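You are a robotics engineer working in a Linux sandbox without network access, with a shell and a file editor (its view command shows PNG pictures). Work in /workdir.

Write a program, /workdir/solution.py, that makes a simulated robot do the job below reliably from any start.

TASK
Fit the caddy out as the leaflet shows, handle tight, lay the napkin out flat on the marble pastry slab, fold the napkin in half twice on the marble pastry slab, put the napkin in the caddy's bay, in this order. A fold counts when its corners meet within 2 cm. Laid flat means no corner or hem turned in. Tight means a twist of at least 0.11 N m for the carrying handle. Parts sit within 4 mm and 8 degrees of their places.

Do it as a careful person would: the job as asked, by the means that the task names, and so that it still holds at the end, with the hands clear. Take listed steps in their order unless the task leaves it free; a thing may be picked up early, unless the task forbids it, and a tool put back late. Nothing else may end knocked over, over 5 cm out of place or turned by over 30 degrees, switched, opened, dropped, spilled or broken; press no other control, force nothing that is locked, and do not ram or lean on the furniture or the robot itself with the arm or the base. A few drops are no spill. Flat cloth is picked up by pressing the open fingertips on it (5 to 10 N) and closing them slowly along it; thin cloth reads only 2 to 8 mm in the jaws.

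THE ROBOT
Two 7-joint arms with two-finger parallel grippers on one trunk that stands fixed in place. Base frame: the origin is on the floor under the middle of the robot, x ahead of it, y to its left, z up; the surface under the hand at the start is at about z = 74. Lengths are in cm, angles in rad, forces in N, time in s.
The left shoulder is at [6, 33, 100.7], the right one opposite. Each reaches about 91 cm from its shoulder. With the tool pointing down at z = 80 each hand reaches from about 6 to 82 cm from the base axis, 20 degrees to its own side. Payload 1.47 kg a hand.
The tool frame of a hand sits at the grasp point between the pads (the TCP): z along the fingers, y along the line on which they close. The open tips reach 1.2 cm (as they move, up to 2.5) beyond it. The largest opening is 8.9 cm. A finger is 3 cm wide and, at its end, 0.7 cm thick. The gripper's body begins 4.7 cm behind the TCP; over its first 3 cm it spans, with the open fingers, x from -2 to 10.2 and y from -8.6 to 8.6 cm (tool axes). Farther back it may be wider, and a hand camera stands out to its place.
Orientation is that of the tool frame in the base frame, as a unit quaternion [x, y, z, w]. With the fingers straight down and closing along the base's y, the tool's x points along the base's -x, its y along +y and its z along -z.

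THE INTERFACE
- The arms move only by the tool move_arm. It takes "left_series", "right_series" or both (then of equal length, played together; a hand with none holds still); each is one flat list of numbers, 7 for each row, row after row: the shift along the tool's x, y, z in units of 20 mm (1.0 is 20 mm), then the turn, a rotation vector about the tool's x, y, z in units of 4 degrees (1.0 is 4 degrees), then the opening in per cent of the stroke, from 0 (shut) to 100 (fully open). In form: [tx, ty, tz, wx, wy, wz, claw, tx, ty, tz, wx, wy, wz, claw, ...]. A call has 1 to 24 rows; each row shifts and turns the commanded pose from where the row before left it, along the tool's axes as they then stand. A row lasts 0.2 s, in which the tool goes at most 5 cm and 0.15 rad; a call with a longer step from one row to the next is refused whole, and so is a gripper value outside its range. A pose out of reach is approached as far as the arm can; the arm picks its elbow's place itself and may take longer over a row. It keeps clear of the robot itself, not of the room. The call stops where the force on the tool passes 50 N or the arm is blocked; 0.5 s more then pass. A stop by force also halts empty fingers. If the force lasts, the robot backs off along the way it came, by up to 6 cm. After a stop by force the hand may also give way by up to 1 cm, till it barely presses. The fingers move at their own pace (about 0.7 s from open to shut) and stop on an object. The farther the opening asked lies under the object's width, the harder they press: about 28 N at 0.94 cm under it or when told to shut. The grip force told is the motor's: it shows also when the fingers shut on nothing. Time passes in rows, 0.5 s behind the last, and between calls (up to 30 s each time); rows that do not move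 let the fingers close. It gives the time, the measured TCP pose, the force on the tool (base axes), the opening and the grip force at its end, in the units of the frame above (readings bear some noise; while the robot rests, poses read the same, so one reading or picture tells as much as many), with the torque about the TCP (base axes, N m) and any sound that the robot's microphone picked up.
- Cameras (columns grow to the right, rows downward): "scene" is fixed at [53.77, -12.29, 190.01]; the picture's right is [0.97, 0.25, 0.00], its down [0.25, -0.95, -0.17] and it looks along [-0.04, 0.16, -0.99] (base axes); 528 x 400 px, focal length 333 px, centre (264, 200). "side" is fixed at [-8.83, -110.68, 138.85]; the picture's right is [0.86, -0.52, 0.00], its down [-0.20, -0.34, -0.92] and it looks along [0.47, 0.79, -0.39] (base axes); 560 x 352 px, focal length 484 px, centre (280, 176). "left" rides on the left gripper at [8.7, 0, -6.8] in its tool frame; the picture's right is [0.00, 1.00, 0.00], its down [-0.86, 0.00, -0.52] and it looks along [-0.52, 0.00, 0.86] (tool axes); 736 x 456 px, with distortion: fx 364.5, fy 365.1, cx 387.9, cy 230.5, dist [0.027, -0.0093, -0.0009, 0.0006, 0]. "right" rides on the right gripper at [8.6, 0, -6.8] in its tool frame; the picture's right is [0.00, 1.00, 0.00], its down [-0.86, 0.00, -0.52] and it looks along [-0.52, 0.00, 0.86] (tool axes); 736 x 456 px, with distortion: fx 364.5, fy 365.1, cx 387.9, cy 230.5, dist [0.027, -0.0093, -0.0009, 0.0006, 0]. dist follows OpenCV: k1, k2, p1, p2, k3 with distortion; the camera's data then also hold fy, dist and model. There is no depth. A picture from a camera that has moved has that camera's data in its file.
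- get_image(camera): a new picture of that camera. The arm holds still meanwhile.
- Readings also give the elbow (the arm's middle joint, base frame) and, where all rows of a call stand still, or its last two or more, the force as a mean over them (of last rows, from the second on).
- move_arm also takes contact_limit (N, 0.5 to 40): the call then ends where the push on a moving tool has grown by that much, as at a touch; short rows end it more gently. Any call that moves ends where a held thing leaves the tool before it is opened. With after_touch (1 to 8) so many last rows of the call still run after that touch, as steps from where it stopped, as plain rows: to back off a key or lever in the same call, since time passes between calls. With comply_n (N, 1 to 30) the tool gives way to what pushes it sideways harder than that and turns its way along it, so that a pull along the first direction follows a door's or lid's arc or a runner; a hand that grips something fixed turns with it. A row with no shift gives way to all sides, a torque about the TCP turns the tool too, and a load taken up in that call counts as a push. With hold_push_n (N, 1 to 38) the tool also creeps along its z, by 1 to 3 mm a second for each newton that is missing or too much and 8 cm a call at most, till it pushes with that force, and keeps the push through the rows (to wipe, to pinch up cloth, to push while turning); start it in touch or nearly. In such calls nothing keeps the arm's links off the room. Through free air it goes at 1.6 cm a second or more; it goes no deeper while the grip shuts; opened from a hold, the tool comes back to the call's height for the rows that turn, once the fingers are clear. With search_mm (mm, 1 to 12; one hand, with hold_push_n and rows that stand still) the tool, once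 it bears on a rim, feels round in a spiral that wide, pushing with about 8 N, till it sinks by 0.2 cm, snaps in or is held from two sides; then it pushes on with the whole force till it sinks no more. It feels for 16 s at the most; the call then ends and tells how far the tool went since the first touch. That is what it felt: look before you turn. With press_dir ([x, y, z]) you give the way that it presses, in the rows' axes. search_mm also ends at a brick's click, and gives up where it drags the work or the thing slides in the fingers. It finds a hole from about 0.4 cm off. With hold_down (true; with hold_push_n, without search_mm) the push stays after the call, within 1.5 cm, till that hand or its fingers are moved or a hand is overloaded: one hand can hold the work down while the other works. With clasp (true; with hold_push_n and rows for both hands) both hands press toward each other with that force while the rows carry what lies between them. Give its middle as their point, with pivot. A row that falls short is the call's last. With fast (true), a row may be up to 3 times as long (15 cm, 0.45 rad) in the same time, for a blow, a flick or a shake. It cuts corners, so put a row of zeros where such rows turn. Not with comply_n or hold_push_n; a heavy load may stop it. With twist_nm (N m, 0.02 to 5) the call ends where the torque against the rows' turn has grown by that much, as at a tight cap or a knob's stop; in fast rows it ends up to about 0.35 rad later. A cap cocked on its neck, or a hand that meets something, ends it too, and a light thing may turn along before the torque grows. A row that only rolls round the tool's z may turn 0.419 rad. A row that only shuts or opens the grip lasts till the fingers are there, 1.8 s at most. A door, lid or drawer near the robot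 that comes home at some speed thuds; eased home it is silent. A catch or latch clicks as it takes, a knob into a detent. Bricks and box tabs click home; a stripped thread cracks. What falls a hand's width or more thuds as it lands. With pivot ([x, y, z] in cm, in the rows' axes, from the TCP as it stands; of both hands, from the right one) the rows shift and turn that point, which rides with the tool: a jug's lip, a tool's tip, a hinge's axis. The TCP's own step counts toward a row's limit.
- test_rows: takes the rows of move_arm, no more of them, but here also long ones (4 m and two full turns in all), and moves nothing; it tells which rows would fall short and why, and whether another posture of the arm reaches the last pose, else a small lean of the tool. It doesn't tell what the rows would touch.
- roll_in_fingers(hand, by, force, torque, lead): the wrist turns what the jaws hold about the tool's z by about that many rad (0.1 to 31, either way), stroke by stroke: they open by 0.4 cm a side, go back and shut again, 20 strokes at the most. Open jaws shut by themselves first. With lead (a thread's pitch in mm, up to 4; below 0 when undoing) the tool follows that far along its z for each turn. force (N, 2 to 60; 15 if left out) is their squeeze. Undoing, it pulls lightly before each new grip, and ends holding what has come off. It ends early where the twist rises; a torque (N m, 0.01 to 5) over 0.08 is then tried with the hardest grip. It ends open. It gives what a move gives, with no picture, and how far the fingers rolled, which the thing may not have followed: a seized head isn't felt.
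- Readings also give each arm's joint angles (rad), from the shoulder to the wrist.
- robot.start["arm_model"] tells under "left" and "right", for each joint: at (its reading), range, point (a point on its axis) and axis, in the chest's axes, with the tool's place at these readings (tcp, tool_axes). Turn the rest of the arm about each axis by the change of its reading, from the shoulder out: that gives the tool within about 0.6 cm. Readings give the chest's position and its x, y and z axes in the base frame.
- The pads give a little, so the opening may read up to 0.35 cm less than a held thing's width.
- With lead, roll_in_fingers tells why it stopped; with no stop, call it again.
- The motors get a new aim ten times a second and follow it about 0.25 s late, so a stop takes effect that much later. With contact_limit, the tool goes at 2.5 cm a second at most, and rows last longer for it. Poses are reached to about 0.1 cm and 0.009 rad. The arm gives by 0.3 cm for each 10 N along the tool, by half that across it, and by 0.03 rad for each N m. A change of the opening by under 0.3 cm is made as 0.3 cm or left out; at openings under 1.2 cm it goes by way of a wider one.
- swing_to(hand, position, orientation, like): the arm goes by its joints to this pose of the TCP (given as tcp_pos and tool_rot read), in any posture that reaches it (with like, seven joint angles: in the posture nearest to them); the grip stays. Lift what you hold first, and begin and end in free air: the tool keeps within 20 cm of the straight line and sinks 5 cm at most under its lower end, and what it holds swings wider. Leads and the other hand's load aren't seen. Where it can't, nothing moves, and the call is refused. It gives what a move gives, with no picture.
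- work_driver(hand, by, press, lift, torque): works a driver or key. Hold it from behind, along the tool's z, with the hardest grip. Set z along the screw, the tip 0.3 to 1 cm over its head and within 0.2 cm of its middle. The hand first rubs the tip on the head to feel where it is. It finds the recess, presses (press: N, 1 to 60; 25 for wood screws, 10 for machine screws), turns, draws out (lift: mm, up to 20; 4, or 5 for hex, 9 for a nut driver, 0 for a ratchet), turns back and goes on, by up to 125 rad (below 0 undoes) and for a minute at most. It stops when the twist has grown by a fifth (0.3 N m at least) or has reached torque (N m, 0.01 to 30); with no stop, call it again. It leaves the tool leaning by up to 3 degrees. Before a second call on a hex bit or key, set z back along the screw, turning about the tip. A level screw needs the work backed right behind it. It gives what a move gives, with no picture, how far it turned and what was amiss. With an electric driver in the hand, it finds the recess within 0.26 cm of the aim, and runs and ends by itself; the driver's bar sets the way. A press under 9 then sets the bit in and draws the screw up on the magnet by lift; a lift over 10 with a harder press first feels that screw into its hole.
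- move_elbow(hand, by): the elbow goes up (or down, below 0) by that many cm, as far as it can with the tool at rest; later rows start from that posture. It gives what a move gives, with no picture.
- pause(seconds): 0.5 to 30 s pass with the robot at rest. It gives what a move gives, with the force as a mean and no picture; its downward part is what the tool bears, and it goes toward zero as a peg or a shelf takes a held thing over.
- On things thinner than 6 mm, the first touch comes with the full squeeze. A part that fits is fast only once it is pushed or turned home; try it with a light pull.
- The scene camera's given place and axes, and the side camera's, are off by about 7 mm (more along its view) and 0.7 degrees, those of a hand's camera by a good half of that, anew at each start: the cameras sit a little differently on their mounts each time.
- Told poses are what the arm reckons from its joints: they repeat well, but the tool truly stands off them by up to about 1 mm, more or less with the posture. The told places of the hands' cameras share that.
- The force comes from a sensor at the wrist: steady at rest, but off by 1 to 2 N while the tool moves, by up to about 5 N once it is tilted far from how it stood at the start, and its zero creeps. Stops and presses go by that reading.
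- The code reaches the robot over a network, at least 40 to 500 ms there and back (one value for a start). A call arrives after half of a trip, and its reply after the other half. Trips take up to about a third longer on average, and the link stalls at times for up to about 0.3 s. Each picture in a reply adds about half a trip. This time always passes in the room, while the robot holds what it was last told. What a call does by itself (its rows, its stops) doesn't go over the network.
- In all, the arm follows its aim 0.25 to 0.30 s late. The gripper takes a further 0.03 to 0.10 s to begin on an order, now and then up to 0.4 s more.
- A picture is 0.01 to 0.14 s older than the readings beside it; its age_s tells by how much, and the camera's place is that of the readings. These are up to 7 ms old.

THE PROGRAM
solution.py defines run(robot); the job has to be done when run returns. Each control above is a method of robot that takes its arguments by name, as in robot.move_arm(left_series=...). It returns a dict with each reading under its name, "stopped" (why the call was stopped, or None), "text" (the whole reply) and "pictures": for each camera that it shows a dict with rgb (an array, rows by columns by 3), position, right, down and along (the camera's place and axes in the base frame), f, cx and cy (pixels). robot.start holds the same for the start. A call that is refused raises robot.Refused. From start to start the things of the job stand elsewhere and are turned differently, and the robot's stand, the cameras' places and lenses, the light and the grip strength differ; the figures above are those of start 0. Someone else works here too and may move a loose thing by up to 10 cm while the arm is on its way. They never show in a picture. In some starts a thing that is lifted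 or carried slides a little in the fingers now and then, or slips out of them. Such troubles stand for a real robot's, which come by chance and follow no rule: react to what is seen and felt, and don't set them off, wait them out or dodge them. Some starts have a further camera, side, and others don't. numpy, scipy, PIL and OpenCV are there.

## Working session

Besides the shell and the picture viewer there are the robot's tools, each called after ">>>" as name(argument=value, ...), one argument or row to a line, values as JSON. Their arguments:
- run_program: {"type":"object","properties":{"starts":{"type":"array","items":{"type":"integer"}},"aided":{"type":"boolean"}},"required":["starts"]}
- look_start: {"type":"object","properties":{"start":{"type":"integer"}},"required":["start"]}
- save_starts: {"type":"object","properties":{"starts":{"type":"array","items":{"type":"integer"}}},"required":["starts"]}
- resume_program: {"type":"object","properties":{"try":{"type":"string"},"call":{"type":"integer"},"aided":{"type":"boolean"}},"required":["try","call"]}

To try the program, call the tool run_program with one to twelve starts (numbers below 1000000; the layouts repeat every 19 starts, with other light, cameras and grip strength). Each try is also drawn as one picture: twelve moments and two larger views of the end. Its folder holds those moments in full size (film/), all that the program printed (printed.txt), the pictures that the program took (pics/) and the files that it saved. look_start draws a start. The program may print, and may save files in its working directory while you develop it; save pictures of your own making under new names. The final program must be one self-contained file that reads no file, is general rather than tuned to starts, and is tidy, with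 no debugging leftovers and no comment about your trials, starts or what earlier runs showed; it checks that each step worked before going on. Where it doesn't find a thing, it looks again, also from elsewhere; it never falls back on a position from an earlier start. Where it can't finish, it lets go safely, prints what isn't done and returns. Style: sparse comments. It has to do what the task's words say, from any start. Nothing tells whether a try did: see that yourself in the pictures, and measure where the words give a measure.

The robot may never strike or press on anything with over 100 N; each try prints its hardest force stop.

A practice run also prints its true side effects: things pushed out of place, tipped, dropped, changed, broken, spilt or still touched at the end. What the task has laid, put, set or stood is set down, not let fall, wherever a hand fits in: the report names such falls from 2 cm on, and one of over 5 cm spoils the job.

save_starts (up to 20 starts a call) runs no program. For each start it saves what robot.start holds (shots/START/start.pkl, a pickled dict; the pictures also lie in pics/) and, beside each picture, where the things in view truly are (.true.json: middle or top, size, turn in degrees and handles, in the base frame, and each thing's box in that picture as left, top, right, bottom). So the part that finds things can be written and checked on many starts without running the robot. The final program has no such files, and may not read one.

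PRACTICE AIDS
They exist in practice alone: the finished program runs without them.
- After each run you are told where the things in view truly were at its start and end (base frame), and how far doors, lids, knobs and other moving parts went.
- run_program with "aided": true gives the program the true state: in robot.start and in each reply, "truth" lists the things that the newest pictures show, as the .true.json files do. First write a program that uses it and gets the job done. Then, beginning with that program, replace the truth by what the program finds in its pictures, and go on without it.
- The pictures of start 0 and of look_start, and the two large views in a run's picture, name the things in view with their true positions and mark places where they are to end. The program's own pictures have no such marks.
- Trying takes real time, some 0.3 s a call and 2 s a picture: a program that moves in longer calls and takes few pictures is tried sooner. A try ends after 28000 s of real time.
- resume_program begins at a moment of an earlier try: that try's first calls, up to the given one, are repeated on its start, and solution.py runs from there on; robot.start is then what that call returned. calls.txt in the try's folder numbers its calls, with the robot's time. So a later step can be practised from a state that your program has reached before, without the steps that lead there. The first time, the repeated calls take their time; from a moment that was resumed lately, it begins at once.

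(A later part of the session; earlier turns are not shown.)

```bash
cd /workdir; wc -l src/*.py; cat c.sh f.sh build.sh ed.py; cat src/main.py; cat src/exp11.py; cat src/exp13.py
```

```text
   744 src/cloth_do.py
   439 src/cloth_do_044.py
   531 src/cloth_do_056.py
   578 src/cloth_do_058.py
   634 src/cloth_do_060.py
   701 src/cloth_do_061.py
   257 src/cloth_see.py
   209 src/cloth_see_061.py
   437 src/core.py
    34 src/dbg.py
    31 src/dbgc.py
    17 src/e1.py
    32 src/exp1.py
    28 src/exp10.py
    38 src/exp11.py
    38 src/exp12.py
    32 src/exp13.py
    16 src/exp2.py
    13 src/exp3.py
    47 src/exp4.py
     9 src/exp5.py
    21 src/exp6.py
    19 src/exp7.py
    34 src/exp8.py
    18 src/exp9.py
    17 src/main.py
   354 src/old_cloth_do.py
   434 src/parts_do.py
   236 src/parts_see.py
    14 src/res.py
   187 src/room.py
   166 src/survey.py
    83 src/xl.py
   162 src/xlib.py
  6610 total
./build.sh core survey room parts_see parts_do cloth_see cloth_do dbg dbgc exp7 exp13
./build.sh core survey room parts_see parts_do cloth_see cloth_do main dbg dbgc exp11
#!/bin/bash
cd /workdir; : > solution.py
for f in "$@"; do cat src/$f.py >> solution.py; printf '\n\n' >> solution.py; done
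python3 - <<'P'
s=open('/workdir/solution.py').read().rstrip()+'\n'
open('/workdir/solution.py','w').write(s); compile(s,'solution.py','exec')
P
def sub(f,a,b,n=1):
    f='/workdir/src/'+f+'.py'; s=open(f).read(); assert s.count(a)>=1,(f,a); open(f,'w').write(s.replace(a,b,n))
def between(f,a,b,new):
    f='/workdir/src/'+f+'.py'; s=open(f).read(); i=s.index(a); j=s.index(b,i) if b else len(s); open(f,'w').write(s[:i]+new+s[j:])
# ---------------------------------------------------------------- the job

def run(robot):
    rig = Rig(robot)
    room = Room(rig)
    to_do = ["fit the caddy out", "lay out, fold and stow the napkin", "look the caddy over"]
    try:
        slab, views = survey(rig, room)
        fitter = Fitter(rig, room, slab, views)
        for step in (fitter.fit_out, Napkin(rig, room, slab, fitter).do, fitter.fit_out):
            step()
            to_do.pop(0)
    except (Failed, Halted) as trouble:
        print(f"Stopped: {trouble}. Not done: {'; '.join(to_do)}.")
    for hand in HANDS:
        with suppress(Halted):
            room.park(hand)
CAP = 1500
def truth_gap(self, cloth, place, out):
    hand = "left" if place[1] > 14 else "right"
    self.room.park(OTHER[hand])
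    o = ray(self.rig.outward(hand, place))
    self.room.view(hand, place - 3 * out + 2 * o, 24 + 6 * (self.caddy.margin(place) > 0), -3 * o)
    if hand == "left": self.room.park(hand)
    q = np.array(TRUTH['napkin']['own_corners'])
    q = q[np.argsort(np.linalg.norm(q[:, :2] - place, axis=1))[:2 * len(self.spines)]]
    gap = max(norm(a - b) for a, b in itertools.combinations(q, 2))
    log(self.rig, 'GAP', NPIC[0], len(self.spines), gap, 'place', place, 'out', out, 'spines', self.spines, 'q', np.round(at(Rect(place, bearing(out) - np.pi / 4).local(q), q[:, 2] - 74), 1))
    return gap
Napkin.gap = truth_gap
_let_go = Napkin.finish
def finish(self, hold, frame):
    inner = self.let_go
    def let_go(way):
        inner(way)
        if hold.kind in ('fold', 'hem'):
            self.rig.picture('right'); q = np.array(TRUTH['napkin']['own_corners'])
            log(self.rig, 'RELEASED', NPIC[0], np.round(sorted(norm(a - b) for a, b in itertools.combinations(q, 2)), 1), np.round(q[:, 2] - 74, 1))
    self.let_go = let_go
    try: return _let_go(self, hold, frame)
    finally: del self.let_go
Napkin.finish = finish
_advance = Napkin.advance
def advance(self, cloth):
    if self.rig.state['time_s'] > CAP + 150 * len(self.spines): raise Failed('time cap')
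    return _advance(self, cloth)
Napkin.advance = advance
_run = run
def run(robot):
    for o in robot.start.get('truth', []): TRUTH[o['name']] = o
    try: spy(robot)
    except Exception: pass
    try: _run(robot)
    except Exception: print(traceback.format_exc(), file=LOG, flush=True); print('CRASH')
    print('real', round(time.time() - T0))

def corners_now(self):
    return np.array(TRUTH['napkin']['own_corners'])
def seen_gap(self, cloth, index, est, corners, match):
    if 'napkin' not in TRUTH: return log(self.rig, 'GAP', NPIC[0], len(self.spines), est, est)
    q = corners_now(self); place = cloth.corners[index]; R = np.array([cloth.edges[index].way, -cloth.edges[index - 1].way])
    if abs(R[0] @ self.spines[-1]) < 0.7: R = R[::-1]
    q = q[np.argsort(np.linalg.norm(q[:, :2] - place, axis=1))[:2 * len(self.spines)]]; q = q[np.argsort(-q[:, 2])]
    gap = max(norm(a - b) for a, b in itertools.combinations(q, 2))
    log(self.rig, 'GAP', NPIC[0], len(self.spines), gap, est, 'm', match, 'doubt', self.doubt, 'seen', np.round((np.array(corners) - place) @ R.T, 1), 'q', np.round(at((q[:, :2] - place) @ R.T, q[:, 2] - 74), 1))
Napkin.seen_gap = seen_gap
ORDER = [None]
def seen_hem(self, seam):
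    if 'napkin' not in TRUTH: return
    q = corners_now(self); order = np.argsort(q[:, 2]); local = seam.local(q)
    ORDER[0] = [i for pair in (order[:2], order[2:]) for i in sorted(pair, key=lambda i: local[i, 1])]
    log(self.rig, 'HEM', NPIC[0], seam.centre, np.degrees(seam.angle), np.round(at(local, q[:, 2] - 74)[ORDER[0]], 1))
Napkin.seen_hem = seen_hem
def released(self, hold, frame):
    if hold.kind in ('half', 'fold') and 'napkin' in TRUTH:
        self.rig.picture('right'); q = corners_now(self)
        local = at(Rect(frame.world((hold.sense * hold.depth, 0)), frame.angle + np.pi * (hold.sense < 0)).local(q), q[:, 2] - 74)
        local = local[ORDER[0]] if ORDER[0] is not None else local
        log(self.rig, 'RELEASED', NPIC[0], hold.kind, hold.sense, hold.tag[0], np.round(local, 1))
Napkin.released = released
_advance = Napkin.advance
def advance(self, cloth):
    t = self.rig.state['time_s']
    if t > CAP + 90 * len(self.spines): raise Failed('time cap')
    return _advance(self, cloth)
Napkin.advance = advance
CAP = 640
```

```bash
cd /workdir; cat src/core.py
```

```text
"""Fits out the table caddy, then lays out, folds and stows the napkin."""
import copy
import itertools
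import math
from contextlib import suppress
from functools import cached_property

import cv2
import numpy as np
from scipy import ndimage
from scipy.optimize import least_squares
from scipy.spatial.transform import Rotation

HANDS = ("left", "right")
OTHER = {"left": "right", "right": "left"}
UP = np.array([0.0, 0.0, 1.0])
STROKE = 8.9
TIP, FINGER = 2.45, 1.5
CAMERA = np.array([8.7, 0, -6.8])


class Failed(Exception):
    """A step that cannot be done."""


class Halted(Exception):
    """A move that ended before its goal."""


class Slipped(Halted):
    """A move that ended because a held thing left the fingers."""


class Short(Halted):
    """A move that ended where an arm could reach no farther."""


# ---------------------------------------------------------------- geometry

def unit(v):
    v = np.asarray(v, float)
    return v / (np.linalg.norm(v, axis=-1, keepdims=True) + 1e-12)


def norm(v):
    return float(np.linalg.norm(v))


def wrap(angle):
    return (angle + np.pi) % (2 * np.pi) - np.pi


def ray(angle):
    return np.array([math.cos(angle), math.sin(angle)])


def bearing(v):
    return math.atan2(v[1], v[0])


def across(v):
    return np.array([-v[1], v[0]])


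def at(xy, z):
    xy = np.asarray(xy, float)[..., :2]
    return np.concatenate([xy, np.broadcast_to(z, xy.shape[:-1])[..., None]], -1)


def ramp(value, zero, one):
    return np.clip((value - zero) / (one - zero), 0, 1)


def turn(rotvec):
    return Rotation.from_rotvec(rotvec).as_matrix()


def rotvec(matrix):
    return Rotation.from_matrix(matrix).as_rotvec()


def swing(start, end):
    """The rotation vector of the shortest turn from one direction to another."""
    normal = np.cross(start, end)
    return unit(normal) * math.atan2(norm(normal), np.dot(start, end))


def tool(heading, lean=0.0, toward=None):
    """Tool axes with the camera's side at `heading` and the fingers leaning toward `toward`."""
    c, s = ray(heading)
    toward = heading if toward is None else toward
    tilt = np.stack([lean * np.sin(toward), -lean * np.cos(toward), 0 * lean], -1)
    return turn(tilt) @ np.array([[c, s, 0], [s, -c, 0], [0, 0, -1.0]])


def split(axes):
    """Tool axes as (swing away from straight down, heading)."""
    tilt = swing(-UP, axes[:, 2])
    return tilt, bearing(turn(-tilt) @ axes[:, 0])


def aimed(eye, target, heading):
    """The pose at which the hand's camera stands at `eye` and has `target` in the clear part of its picture."""
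    axes = tool(heading)
    axes = turn(swing(axes @ (-0.36, 0, 0.93), target - eye)) @ axes
    return eye - axes @ CAMERA, axes


def tip_length(width):
    return float(np.interp(width, [0, 1.7, 3.5, 5.3, 7.1, 8.9], [2.45, 2.52, 2.44, 2.25, 1.83, 1.22]))


def lattice(*axes):
    return np.stack(np.meshgrid(*axes, indexing="ij"), -1).reshape(-1, len(axes)).astype(float)


class Rect:
    def __init__(self, centre, angle, size=(0, 0)):
        self.centre, self.angle, self.size = np.asarray(centre, float)[:2], angle, np.asarray(size, float)
        self.axes = np.array([ray(angle), across(ray(angle))])

    def local(self, xy):
        return (np.asarray(xy, float)[..., :2] - self.centre) @ self.axes.T

    def world(self, local):
        return self.centre + np.asarray(local, float)[..., :2] @ self.axes

    def margin(self, xy):
        """How far inside the rectangle; below zero outside."""
        return (self.size / 2 - abs(self.local(xy))).min(-1)

    def corners(self):
        return self.world(np.array([(-1, -1), (1, -1), (1, 1), (-1, 1)]) * self.size / 2)


# ---------------------------------------------------------------- pictures

def pixel_values(image, pixels):
    flat = pixels.astype(np.float32).reshape(-1, 2)
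    values = cv2.remap(image, np.resize(flat, (len(flat) // 512 + 1, 512, 2)), None, cv2.INTER_LINEAR)
    return values.reshape((-1,) + image.shape[2:])[:len(flat)].reshape(pixels.shape[:-1] + image.shape[2:])


class View:
    """A picture with the place of its camera."""

    def __init__(self, picture, hand=None, pose=None, width=None, mount=None, white=None):
        self.rgb = np.asarray(picture["rgb"])
        self.hand, self.pose, self.width, self.white = hand, pose, width, white
        axes = np.array([picture["right"], picture["down"], picture["along"]], float).T
        self.told = (np.array(picture["position"], float), Rotation.from_matrix(axes).as_matrix())
        self.focal = np.array([picture["f"], picture.get("fy", picture["f"])], float)
        self.centre = np.array([picture["cx"], picture["cy"]], float) - 0.5
        self.dist = np.array(picture.get("dist", np.zeros(5)), float)
        self.correct(np.zeros(6) if mount is None else mount)
        self.clear = np.ones(self.rgb.shape[:2], np.float32)
        if pose is not None:
            half, tip = width / 2, tip_length(width) + 0.3
            for side in (-1, 1):
                corners = [(x, side * y, z) for x in (-1.8, 1.8)
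                           for y, z in ((half - 0.2, tip), (half + 1.2, tip), (half - 0.2, -4.7),
                                        (half + 2.4, tip - 4.2), (half + 4.4, -4.7))]
                self.hide(pose[0] + np.array(corners) @ pose[1].T)

    def correct(self, mount):
        origin, axes = self.told
        self.origin, self.axes = origin + axes @ mount[:3], axes @ turn(mount[3:])
        return self

    def hide(self, points):
        cv2.fillConvexPoly(self.clear, cv2.convexHull(self.project(points).round().astype(np.int32)), 0)

    def without(self, hulls):
        """The same picture with these bodies masked."""
        view = copy.copy(self)
        view.clear = self.clear.copy()
        for points in hulls:
            if ((points - self.origin) @ self.axes[:, 2]).min() > 1:
                view.hide(points)
        return view

    def _distort(self, x, y):
        k1, k2, p1, p2, k3 = self.dist
        x, y = np.clip(x, -9, 9), np.clip(y, -9, 9)
        r2 = np.minimum(x * x + y * y, 2.5)
        gain = 1 + r2 * (k1 + r2 * (k2 + r2 * k3))
        return (x * gain + 2 * p1 * x * y + p2 * (r2 + 2 * x * x),
                y * gain + p1 * (r2 + 2 * y * y) + 2 * p2 * x * y)

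    def project(self, points):
        local = (np.asarray(points, float) - self.origin) @ self.axes
        depth = np.maximum(local[..., 2], 1e-3)
        x, y = self._distort(local[..., 0] / depth, local[..., 1] / depth)
        return np.stack([x, y], -1) * self.focal + self.centre

    def sample(self, image, points):
        return pixel_values(image, self.project(points))

    def sees(self, points):
        return self.sample(self.clear, points) > 0.99

    @cached_property
    def soft(self):
        return cv2.GaussianBlur(self.rgb.astype(np.float32), (0, 0), 0.8) + 4

    @cached_property
    def paints(self):
        """How much each pixel looks like each of the things' surfaces, from 0 to 1."""
        red, light, blue = np.moveaxis(np.log(self.soft / np.float32(self.white)), -1, 0)
        red, blue = red - light, blue - light
        walnut = ramp(red + 0.6 * blue, 0.09, 0.16) * ramp(light, -0.45, -0.7)
        return {"silver": ramp(blue, -0.2, -0.08) * ramp(red, 0.14, 0.07) * ramp(light, -1.3, -0.9),
                "cream": ramp(light, -0.95, -0.65) * ramp(blue, -0.48, -0.33),
                "black": ramp(light, -0.85, -1.25) * (1 - walnut * ramp(blue, -0.35, -0.25)),
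                "green": ramp(red + 0.38 * blue, -0.04, -0.12) * ramp(red, 0.17, 0.1),
                "yellow": ramp(blue, -0.42, -0.62) * ramp(red, 0.07, 0.13) * ramp(red + 0.4 * blue, 0.05, 0.0),
                "walnut": walnut, "dark": ramp(light, -0.6, -1.0)}


class Grid:
    """A level map: rows run along x, columns along y."""

    def __init__(self, centre, half, step, z):
        self.step, self.z = step, z
        self.corner = np.asarray(centre[:2], float) - half
        self.shape = tuple(int(round(n)) + 1 for n in 2 * np.broadcast_to(half, 2) / step)
        self.xy = self.place(np.moveaxis(np.indices(self.shape), 0, -1))
        self.points = at(self.xy, z)

    def place(self, cells):
        return self.corner + np.asarray(cells, float) * self.step

    def cell(self, xy):
        return (np.asarray(xy, float)[..., :2] - self.corner) / self.step

    def read(self, image, xy):
        return pixel_values(image.astype(np.float32), self.cell(xy)[..., ::-1])


def fit_edges(views, curves, spread, reaches=(6, 3.5, 2.5)):
    """Shifts a model onto the edges in the pictures; gives the shift and the share of edges found in place.

    curves(view, shift) gives the edge points in sight as a function of the shift, and their directions.
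    Each picture may also be off by about a pixel as a whole.
    """
    count, spread = len(spread), np.array(spread, float)
    x = np.zeros(count + 2 * len(views))
    for reach in reaches:
        steps, slopes, gaps, weights, total = np.arange(-reach, reach + 0.1, 0.5), [], [], [], 0
        for index, view in enumerate(views):
            points, ways = curves(view, x[:count] * spread)
            pixels = view.project(points(x[:count] * spread))
            normals = unit(view.project(points(x[:count] * spread) + 0.01 * ways) - pixels)[:, ::-1] * (-1, 1)
            slope, own = np.zeros((len(pixels), len(x))), slice(count + 2 * index, count + 2 * index + 2)
            for i, nudge in enumerate(0.01 * np.eye(count)):
                slope[:, i] = 100 * ((view.project(points((x[:count] + nudge) * spread)) - pixels) * normals).sum(1)
            slope[:, own] = 0.6 * normals
            probes = (pixels + 0.6 * x[own])[:, None] + steps[:, None] * normals[:, None]
            ahead, behind = (pixel_values(view.soft, probes + side * normals[:, None]) for side in (1, -1))
            change = (ahead - behind) / (ahead + behind + 1).mean(1, keepdims=True)
            change = 2 * np.linalg.norm(2 * change - change[..., 1:2] * (1.6, 1.3, 1.6), axis=-1)
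            peak = np.argmax(change * np.exp(-0.7 * (steps / reach) ** 2), 1)
            strength = change[np.arange(len(peak)), peak]
            near = np.maximum(change - 0.7 * strength[:, None], 0) * (abs(steps - steps[peak, None]) < 2.1) + 1e-9
            seen = pixel_values(view.clear, probes).min(1) > 0.99
            slopes.append(slope)
            gaps.append(near @ steps / near.sum(1) + slope @ x)
            weights.append(seen * ramp(strength, 0.05, 0.14))
            total += seen.sum()
        slopes, gaps, weights = map(np.concatenate, (slopes, gaps, weights))
        for _ in range(8):
            misfit = slopes @ x - gaps
            trust = 0.5 * weights / (1 + (misfit / (0.25 * reach)) ** 2)
            x = np.linalg.solve(slopes.T * trust @ slopes + np.eye(len(x)), slopes.T * trust @ gaps)
    return x[:count] * spread, float(weights @ ramp(abs(misfit), 1.6, 0.8) / max(total, 20))


# ---------------------------------------------------------------- robot

class Rig:
    """The two arms and their cameras, addressed by poses in the base frame."""

    def __init__(self, robot):
        self.robot, self.state = robot, robot.start
        self.grip = dict.fromkeys(HANDS, 100.0)
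        self.mount, self.white = {}, {}
        chest = np.array(robot.start["chest position"], float)
        model = robot.start["arm_model"]
        self.shoulder = {hand: chest + model[hand]["point"][0] for hand in HANDS}
        self.sense = {hand: -np.sign(np.dot(model[hand]["axis"][6], model[hand]["tool_axes"][2]))
                      for hand in HANDS}
        self.home = {hand: [*model[hand]["at"][:6], 0.0] for hand in HANDS}
        self.table = 74.0

    def pose(self, hand):
        return (np.array(self.state[hand + "_tcp_pos"], float),
                Rotation.from_quat(self.state[hand + "_tool_rot"]).as_matrix())

    def width(self, hand):
        return float(self.state[hand + "_gripper_width"])

    def force(self, hand):
        return np.array(self.state.get(hand + "_mean force", self.state[hand + "_ft_force"]), float)

    def outward(self, hand, point):
        return bearing(np.asarray(point)[:2] - self.shoulder[hand][:2])

    def wrist(self, hand):
        """How far the camera's side is turned from pointing away from the shoulder."""
        position, axes = self.pose(hand)
        joint = self.sense[hand] * self.state[hand + "_joint angles"][6]
        return joint + wrap(split(axes)[1] - self.outward(hand, position) - joint)

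    def slack(self, hand, position, axes):
        """How much farther the arm could stretch, or fold, at this pose."""
        arm = position - 24.7 * axes[..., 2] - self.shoulder[hand]
        along = (arm * axes[..., 2]).sum(-1)
        stretch = np.hypot(along, np.sqrt((arm * arm).sum(-1) - along ** 2) - 7.6)
        return np.min([64.4 - stretch, np.linalg.norm(arm[..., :2], axis=-1) - 20.0, position[..., 0] - 21.0], axis=0)

    def in_reach(self, hand, position, axes):
        """The nearest pose toward or away from the shoulder that the arm reaches."""
        shifts = np.arange(-40, 40, 0.5)
        positions = position + np.outer(shifts, at(ray(self.outward(hand, position)), 0))
        return positions[np.argmax(np.minimum(self.slack(hand, positions, axes), 0.6) - 0.01 * abs(shifts))], axes

    def call(self, name, **arguments):
        try:
            self.state = getattr(self.robot, name)(**arguments)
        except self.robot.Refused as refusal:
            raise Halted(str(refusal)) from refusal
        return self.state["stopped"]

    def look(self, camera):
        hand = ()
        if camera in HANDS:
            self.call("pause", seconds=0.5)
            hand = camera, self.pose(camera), self.width(camera), self.mount.get(camera)
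        return View(self.picture(camera), *hand, white=self.white.get(camera))

    def picture(self, camera):
        return self.robot.get_image(camera=camera)["pictures"][camera]

    def leg(self, hand, start, end, wrist, step):
        """The poses between two poses, turning the way that the wrist can."""
        (p0, r0), (p1, r1) = start, end
        (swing0, heading0), (swing1, heading1) = split(r0), split(r1)
        spin = wrap(heading1 - heading0)
        after = wrist + spin - wrap(self.outward(hand, p1) - self.outward(hand, p0))
        if abs(after) > max(np.pi, abs(wrist)) and abs(spin) > 0.15:
            spin, after = spin - math.copysign(2 * np.pi, after), after - math.copysign(2 * np.pi, after)
        tilt = norm(swing1 - swing0)
        turning = math.hypot(spin, tilt) + 0.3 * min(abs(spin), tilt)
        count = max(norm(p1 - p0) / step, turning / 0.145, 1)

        def pose_at(t):
            return p0 + t * (p1 - p0), turn(swing0 + t * (swing1 - swing0)) @ tool(heading0 + t * spin)

        return math.ceil(count - 1e-6), pose_at, after

    def trace(self, stations, step=4.5):
        """Each hand's (position, axes, grip) row by row, through stations that give hands such a triple.

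        None keeps a value; a station may also give its own "step" and a least number of "rows".
        """
        hands = [hand for hand in HANDS if any(hand in station for station in stations)]
        trace = {hand: [(*self.pose(hand), self.grip[hand])] for hand in hands}
        wrist = {hand: self.wrist(hand) for hand in hands}
        for station in stations:
            legs = {}
            for hand in hands:
                given = tuple(station.get(hand, ())) + (None,) * 3
                position, axes, grip = (old if new is None else new for old, new in zip(trace[hand][-1], given))
                rows, pose_at, wrist[hand] = self.leg(hand, trace[hand][-1][:2], (position, axes), wrist[hand],
                                                      station.get("step", step))
                legs[hand] = rows, pose_at, float(np.clip(grip, 0, 100))
            count = max(max(rows for rows, _, _ in legs.values()), station.get("rows", 1))
            for hand, (_, pose_at, grip) in legs.items():
                trace[hand] += [(*pose_at((i + 1) / count), grip) for i in range(count)]
        return trace

    def play(self, rows, **options):
        """Runs rows for one hand or both; tells whether they ended at a touch that was asked for."""
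        total = len(next(iter(rows.values())))
        size = math.ceil(total / math.ceil(total / 24))
        for first in range(0, total, size):
            parts = {hand: part[first:first + size] for hand, part in rows.items()}
            self.grip.update({hand: part[-1][6] for hand, part in parts.items()})
            stopped = self.call("move_arm", **options, **{hand + "_series": [float(v) for row in part for v in row]
                                                          for hand, part in parts.items()})
            if stopped and "left the tool" in stopped:
                raise Slipped(stopped)
            if stopped and ("passed its limit" in stopped or "blocked" in stopped):
                raise Halted(stopped)
            if stopped or "out of reach" in self.state["text"]:
                return bool(stopped)
        return False

    @staticmethod
    def rows(trace):
        return [[*(r0.T @ (p1 - p0) / 2), *(np.degrees(rotvec(r0.T @ r1)) / 4), grip]
                for (p0, r0, _), (p1, r1, grip) in zip(trace, trace[1:])]

    def possible(self, stations):
        """Asks the robot whether its arms could follow the stations."""
        series = {}
        for hand, trace in self.trace(stations).items():
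            picks = np.unique(np.linspace(0, len(trace) - 1, 25).round().astype(int))
            series[hand + "_series"] = np.ravel(self.rows([trace[i] for i in picks])).tolist()
        try:
            return "fall short" not in self.robot.test_rows(**series)["text"]
        except self.robot.Refused:
            return True

    def move(self, stations, step=4.5, **options):
        traces = self.trace(stations, step)
        touched = self.play({hand: self.rows(trace) for hand, trace in traces.items()}, **options)
        if not options and any(norm(self.pose(hand)[0] - trace[-1][0]) > 1.5 for hand, trace in traces.items()):
            raise Short("a pose is out of reach")
        return touched

    def go(self, hand, *stops, step=4.5, **options):
        return self.move([{hand: stop} for stop in stops], step, **options)

    def above(self, hand, height, grip=None):
        """The hand's pose, raised if it is lower than this over the table."""
        position, axes = self.pose(hand)
        return *self.in_reach(hand, at(position, max(position[2], self.table + height)), axes), grip

    def over(self, hand, spot, height, offset=(0, 0)):
        """The pose for a picture of a spot on the table."""
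        eye = at(np.add(spot[:2], offset), self.table + height)
        return self.in_reach(hand, *aimed(eye, at(spot, self.table), self.outward(hand, spot)))

    def parked(self, hand):
        side = np.sign(self.shoulder[hand][1])
        return at(self.shoulder[hand][:2] + [34, 10 * side], self.table + 34), tool(0.3 * side, 0.25)
```

```bash
cd /workdir; cat src/room.py
```

```text
# ---------------------------------------------------------------- room for the hands

# The hand behind its fingers as spheres (x, y, z, radius) in the tool's axes.
BODY = np.array([(0, 0, -6.7, 2.0), (0, 3.3, -6.7, 2.0), (0, -3.3, -6.7, 2.0), (0, 6.5, -6.8, 2.2),
                 (0, -6.5, -6.8, 2.2), (4.2, 0, -7.0, 2.3), (8.0, 1.6, -7.1, 2.5), (8.0, -1.6, -7.1, 2.5),
                 (6, 0, -12, 3.0), (0, 0, -12, 4.4), (0, 0, -18, 5.2), (0, 0, -25, 5.5)])
FOREARM, UPPER_ARM, LINKS = 35.1, 29.8, np.linspace(0, 1, 5)
ARM_RADII = np.concatenate([BODY[:, 3], np.full(len(LINKS), 6.0)])
WRIST_RANGE = 2.85
AMPLE = 3.0


def finger_shape(width):
    y, tip = width / 2, tip_length(width)
    one = np.array([(x, y + 0.38, tip - 0.4, 0.42) for x in (-1.1, 0, 1.1)]
                   + [(x, y + 0.6, tip - 1.7, 0.62) for x in (-0.9, 0.9)]
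                   + [(x, y + 1.1, tip - 3.4, 1.1) for x in (-0.5, 0.5)] + [(0, y + 2.0, -3.4, 1.9)])
    return np.concatenate([one, one * (1, -1, 1, 1)])


SOLID_HAND = np.concatenate([finger_shape(width) for width in (STROKE, 6, 3, 0)])


class Room:
    """Boxes with rounded sides that the hands keep clear of, and ways between them."""

    def __init__(self, rig):
        self.rig, self.boxes = rig, {}
        self.brink = Rect((0, -999), -np.pi / 2)

    def add(self, name, rect, top, radius=0.0):
        self.boxes[name] = rect, top, radius

    def distance(self, points, skip=()):
        nearest = np.full(points.shape[:-1], 99.0)
        for name, (rect, top, radius) in self.boxes.items():
            if name not in skip:
                beside = np.linalg.norm(np.maximum(abs(rect.local(points)) - rect.size / 2, 0), axis=-1)
                nearest = np.minimum(nearest, np.hypot(np.maximum(beside - radius, 0), np.maximum(points[..., 2] - top, 0)))
        return nearest

    def arm(self, hand, positions, axes):
        body = positions[:, None] + BODY[:, :3] @ axes.transpose(0, 2, 1)
        back = self.rig.shoulder[hand] - body[:, -1]
        wrist = body[:, -1] + 7.6 * unit(back - axes[..., 2] * (back * axes[..., 2]).sum(1, keepdims=True))
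        span = np.linalg.norm(self.rig.shoulder[hand] - wrist, axis=1, keepdims=True)
        way, along = (self.rig.shoulder[hand] - wrist) / span, (span ** 2 + FOREARM ** 2 - UPPER_ARM ** 2) / (2 * span)
        forearm = along * way + np.sqrt(np.maximum(FOREARM ** 2 - along ** 2, 0)) * unit(UP - way * way[:, 2:])
        return np.concatenate([body, wrist[:, None] + LINKS[:, None] * forearm[:, None]], 1)

    def margins(self, hand, positions, axes, front, skip=(), floor=None):
        """The least room left in each pose by the arm and by the spheres at its front."""
        arm, ahead = self.arm(hand, positions, axes), positions[:, None] + front[:, :3] @ axes.transpose(0, 2, 1)
        beside, above = self.brink.local(arm)[..., 0], arm[..., 2] - max(self.rig.table, floor or 0)
        room = [4 * self.rig.slack(hand, positions, axes),
                (self.distance(np.concatenate([arm, ahead], 1), skip) - np.append(ARM_RADII, front[:, 3])).min(1),
                (np.hypot(np.maximum(beside, 0), np.maximum(above, 0)) - ARM_RADII).min(1)]
        if floor:
            room.append((ahead[..., 2] - front[:, 3]).min(1) - floor + 0.4)
        return np.min(room, axis=0)

    def travel(self, hand, goal, front, floor, skip=(), grip=None, wanted=2.0):
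        """Takes a hand to a pose by the lowest way that leaves the wanted room."""
        rig = self.rig
        start, ways = rig.pose(hand), []
        other = self.arm(OTHER[hand], *(part[None] for part in rig.pose(OTHER[hand])))[0]
        lowest = min((p + front[:, :3] @ axes.T)[:, 2].min() - p[2] for p, axes in (start, goal)) - front[:, 3].min()
        pose_at = rig.leg(hand, start, goal, rig.wrist(hand), 1)[1]
        aside = at(across(unit((goal[0] - start[0])[:2])), 0)
        options = lattice((0, 1.5, 3, 5, 8, 12, 17, 26), (0, -6, 6, -12, 12), (0.5, 1, 0))
        for lift, detour, turned in sorted(options, key=lambda option: abs(option) @ (1, 0.15, 0)):
            first, last = (rig.in_reach(hand, at(p, max(p[2], floor + 0.7 - lowest + lift)), axes) for p, axes in (start, goal))
            middle = rig.in_reach(hand, (first[0] + last[0]) / 2 + detour * aside, pose_at(turned)[1])
            way = [first, (*middle, grip), last, goal]
            trace = rig.trace([{hand: stop} for stop in way], 1.5)[hand]
            positions, axes = (np.array(column) for column in list(zip(*trace))[:2])
            level = np.linalg.norm(positions[:, None, :2] - [start[0][:2], goal[0][:2]], axis=-1).min(1) > 1.0
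            level |= np.array([min(norm(r - start[1]), norm(r - goal[1])) > 0.2 for r in axes])
            apart = np.linalg.norm(self.arm(hand, positions, axes)[:, :, None] - other, axis=-1) - ARM_RADII[:, None] - ARM_RADII
            margin = np.minimum(self.margins(hand, positions, axes, front, skip), apart.min((1, 2)))[level].min(initial=AMPLE)
            ways.append((margin - 0.002 * len(ways), way))
            if margin > wanted:
                break
        rig.go(hand, *max(ways, key=lambda way: way[0])[1])

    def reach(self, hand, goal, grip=None):
        self.travel(hand, goal, SOLID_HAND, self.rig.table + 9, grip=grip)

    def park(self, hand):
        """Takes a hand out of the way, after the other one if that blocks it."""
        rig, other = self.rig, OTHER[hand]
        if norm(rig.pose(hand)[0] - rig.parked(hand)[0]) < 1:
            return
        for mover in (hand, other, hand):
            with suppress(Halted):
                self.reach(mover, rig.parked(mover), 100)
                if mover == hand:
                    return
        self.unwind(hand)

    def unwind(self, hand):
        """Parks a hand by the arm's joints, in the posture that the arm began with."""
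        rig, (position, axes) = self.rig, self.rig.parked(hand)
        with suppress(Halted):
            rig.go(hand, rig.above(hand, 34))
        rig.call("swing_to", hand=hand, position=position.tolist(), like=rig.home[hand],
                 orientation=Rotation.from_matrix(axes).as_quat().tolist())

    def view(self, hand, spot, height, offset):
        try:
            self.reach(hand, self.rig.over(hand, spot, height, offset), 100)
        except Halted:
            self.park(hand)
            self.reach(hand, self.rig.over(hand, spot, height, offset), 100)
        return self.rig.look(hand)

    def postures(self, grips, leans, front, stiffness):
        """For hands given as (fingertips, heading, wrist) the best of their (lean, toward): score and axes."""
        options = []
        for hand, (tips, heading, wrist) in grips.items():
            choices = np.array(leans(hand, tips, heading))
            axes = tool(heading, choices[:, 0], choices[:, 1])
            positions = tips - TIP * axes[..., 2]
            margin = np.minimum(self.margins(hand, positions, axes, front), min(AMPLE, 10 * (WRIST_RANGE - abs(wrist))))
            options.append((margin, choices[:, 0] ** 2 - choices[:, 0].min() ** 2, axes, self.arm(hand, positions, axes)))
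        score, cost = options[0][:2]
        if len(options) == 2:
            (margin0, cost0, _, arm0), (margin1, cost1, _, arm1) = options
            apart = np.linalg.norm(arm0[:, None, :, None] - arm1[None, :, None], axis=-1)
            apart = (apart - ARM_RADII[:, None] - ARM_RADII).min((2, 3))
            score, cost = np.minimum(np.minimum.outer(margin0, margin1), apart - 1.0), np.add.outer(cost0, cost1)
        score = np.minimum(score, score / (1 + stiffness * cost))
        best = np.unravel_index(np.argmax(score - 2 * cost), score.shape)
        return float(score[best]), {hand: option[2][i] for hand, option, i in zip(grips, options, best)}


def calibrate(rig, hand, spot):
    """Finds how a camera sits on its mount, with bare marble behind the fingers."""
    for heading in rig.outward(hand, spot) + np.array([0.0, 0.5]):
        views = []
        for height in (21, 14):
            position = at(spot + 0.25 * height * ray(heading), rig.table + height)
            rig.go(hand, (*rig.in_reach(hand, position, tool(heading, 0.4)), 100))
            views.append(rig.look(hand))
        rig.mount[hand] = fit_mount(views)
        if rig.mount[hand] is not None:
            return


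def survey(rig, room):
    """Finds the slab, the leaflet and the table's height, and calibrates the cameras on the way."""
    for shift in ((0, 0), (10, 0), (0, 12), (0, -12)):
        spots = {hand: rig.shoulder[hand][:2] * (1, 0.75) + (43, 0) + shift for hand in HANDS}
        rig.move([{hand: rig.above(hand, 34, 100) for hand in HANDS},
                  {hand: rig.over(hand, spots[hand], 52, (-10, 0)) for hand in HANDS}])
        views = [rig.look(camera) for camera in ("left", "right", "scene")]
        slab, bare = find_slab(views, rig.table)
        if slab:
            break
    else:
        raise Failed("the marble slab was not found")
    rig.move([{hand: rig.over(hand, spots[hand] * (1, 0.6) + (27, 10), 44, (-36, spots[hand][1] / 2)) for hand in HANDS}])
    views += [rig.look(hand) for hand in HANDS]
    rig.move([{hand: rig.parked(hand) for hand in HANDS}])
    for hand in HANDS:
        calibrate(rig, hand, bare)
        if hand == "right":
            rig.go(hand, (at(bare, rig.table + 5), tool(rig.outward(hand, bare))))
            if rig.go(hand, (at(bare, rig.table - 1), None), step=0.4, contact_limit=2):
                rig.call("pause", seconds=0.5)
                rig.table = rig.pose(hand)[0][2] - tip_length(rig.width(hand)) + 0.03 * rig.force(hand)[2]
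        rig.go(hand, rig.above(hand, 16), rig.parked(hand))
    for view in views:
        view.correct(np.zeros(6) if rig.mount.get(view.hand) is None else rig.mount[view.hand])
    slab = refine_slab([view for view in views if view.hand], slab, rig.table)
    for view in views:
        white = marble_white(view, slab, rig.table)
        view.white = rig.white.setdefault(view.hand or "scene", np.array([215.0, 205, 190]) if white is None else white)
    room.brink = Rect(slab.world((0, -SLAB[1] / 2 - RIM)), slab.angle - np.pi / 2)
    leaflet = find_leaflet(views, slab, rig.table)
    log(rig, 'survey', slab.centre, slab.angle, rig.table, 'leaf', leaflet and (leaflet.centre, np.degrees(leaflet.angle)), find_leaflet.info, rig.mount, rig.white)
    if leaflet is None:
        raise Failed("the leaflet was not found")
    for level in range(1, 5):
        room.add(f"leaflet {level}", Rect(leaflet.centre, leaflet.angle, (LEAFLET[0] * (1.25 - level / 4), LEAFLET[1])),
                 rig.table + LEAFLET_HEIGHT * level / 4, 0.3)
    return slab, views
```

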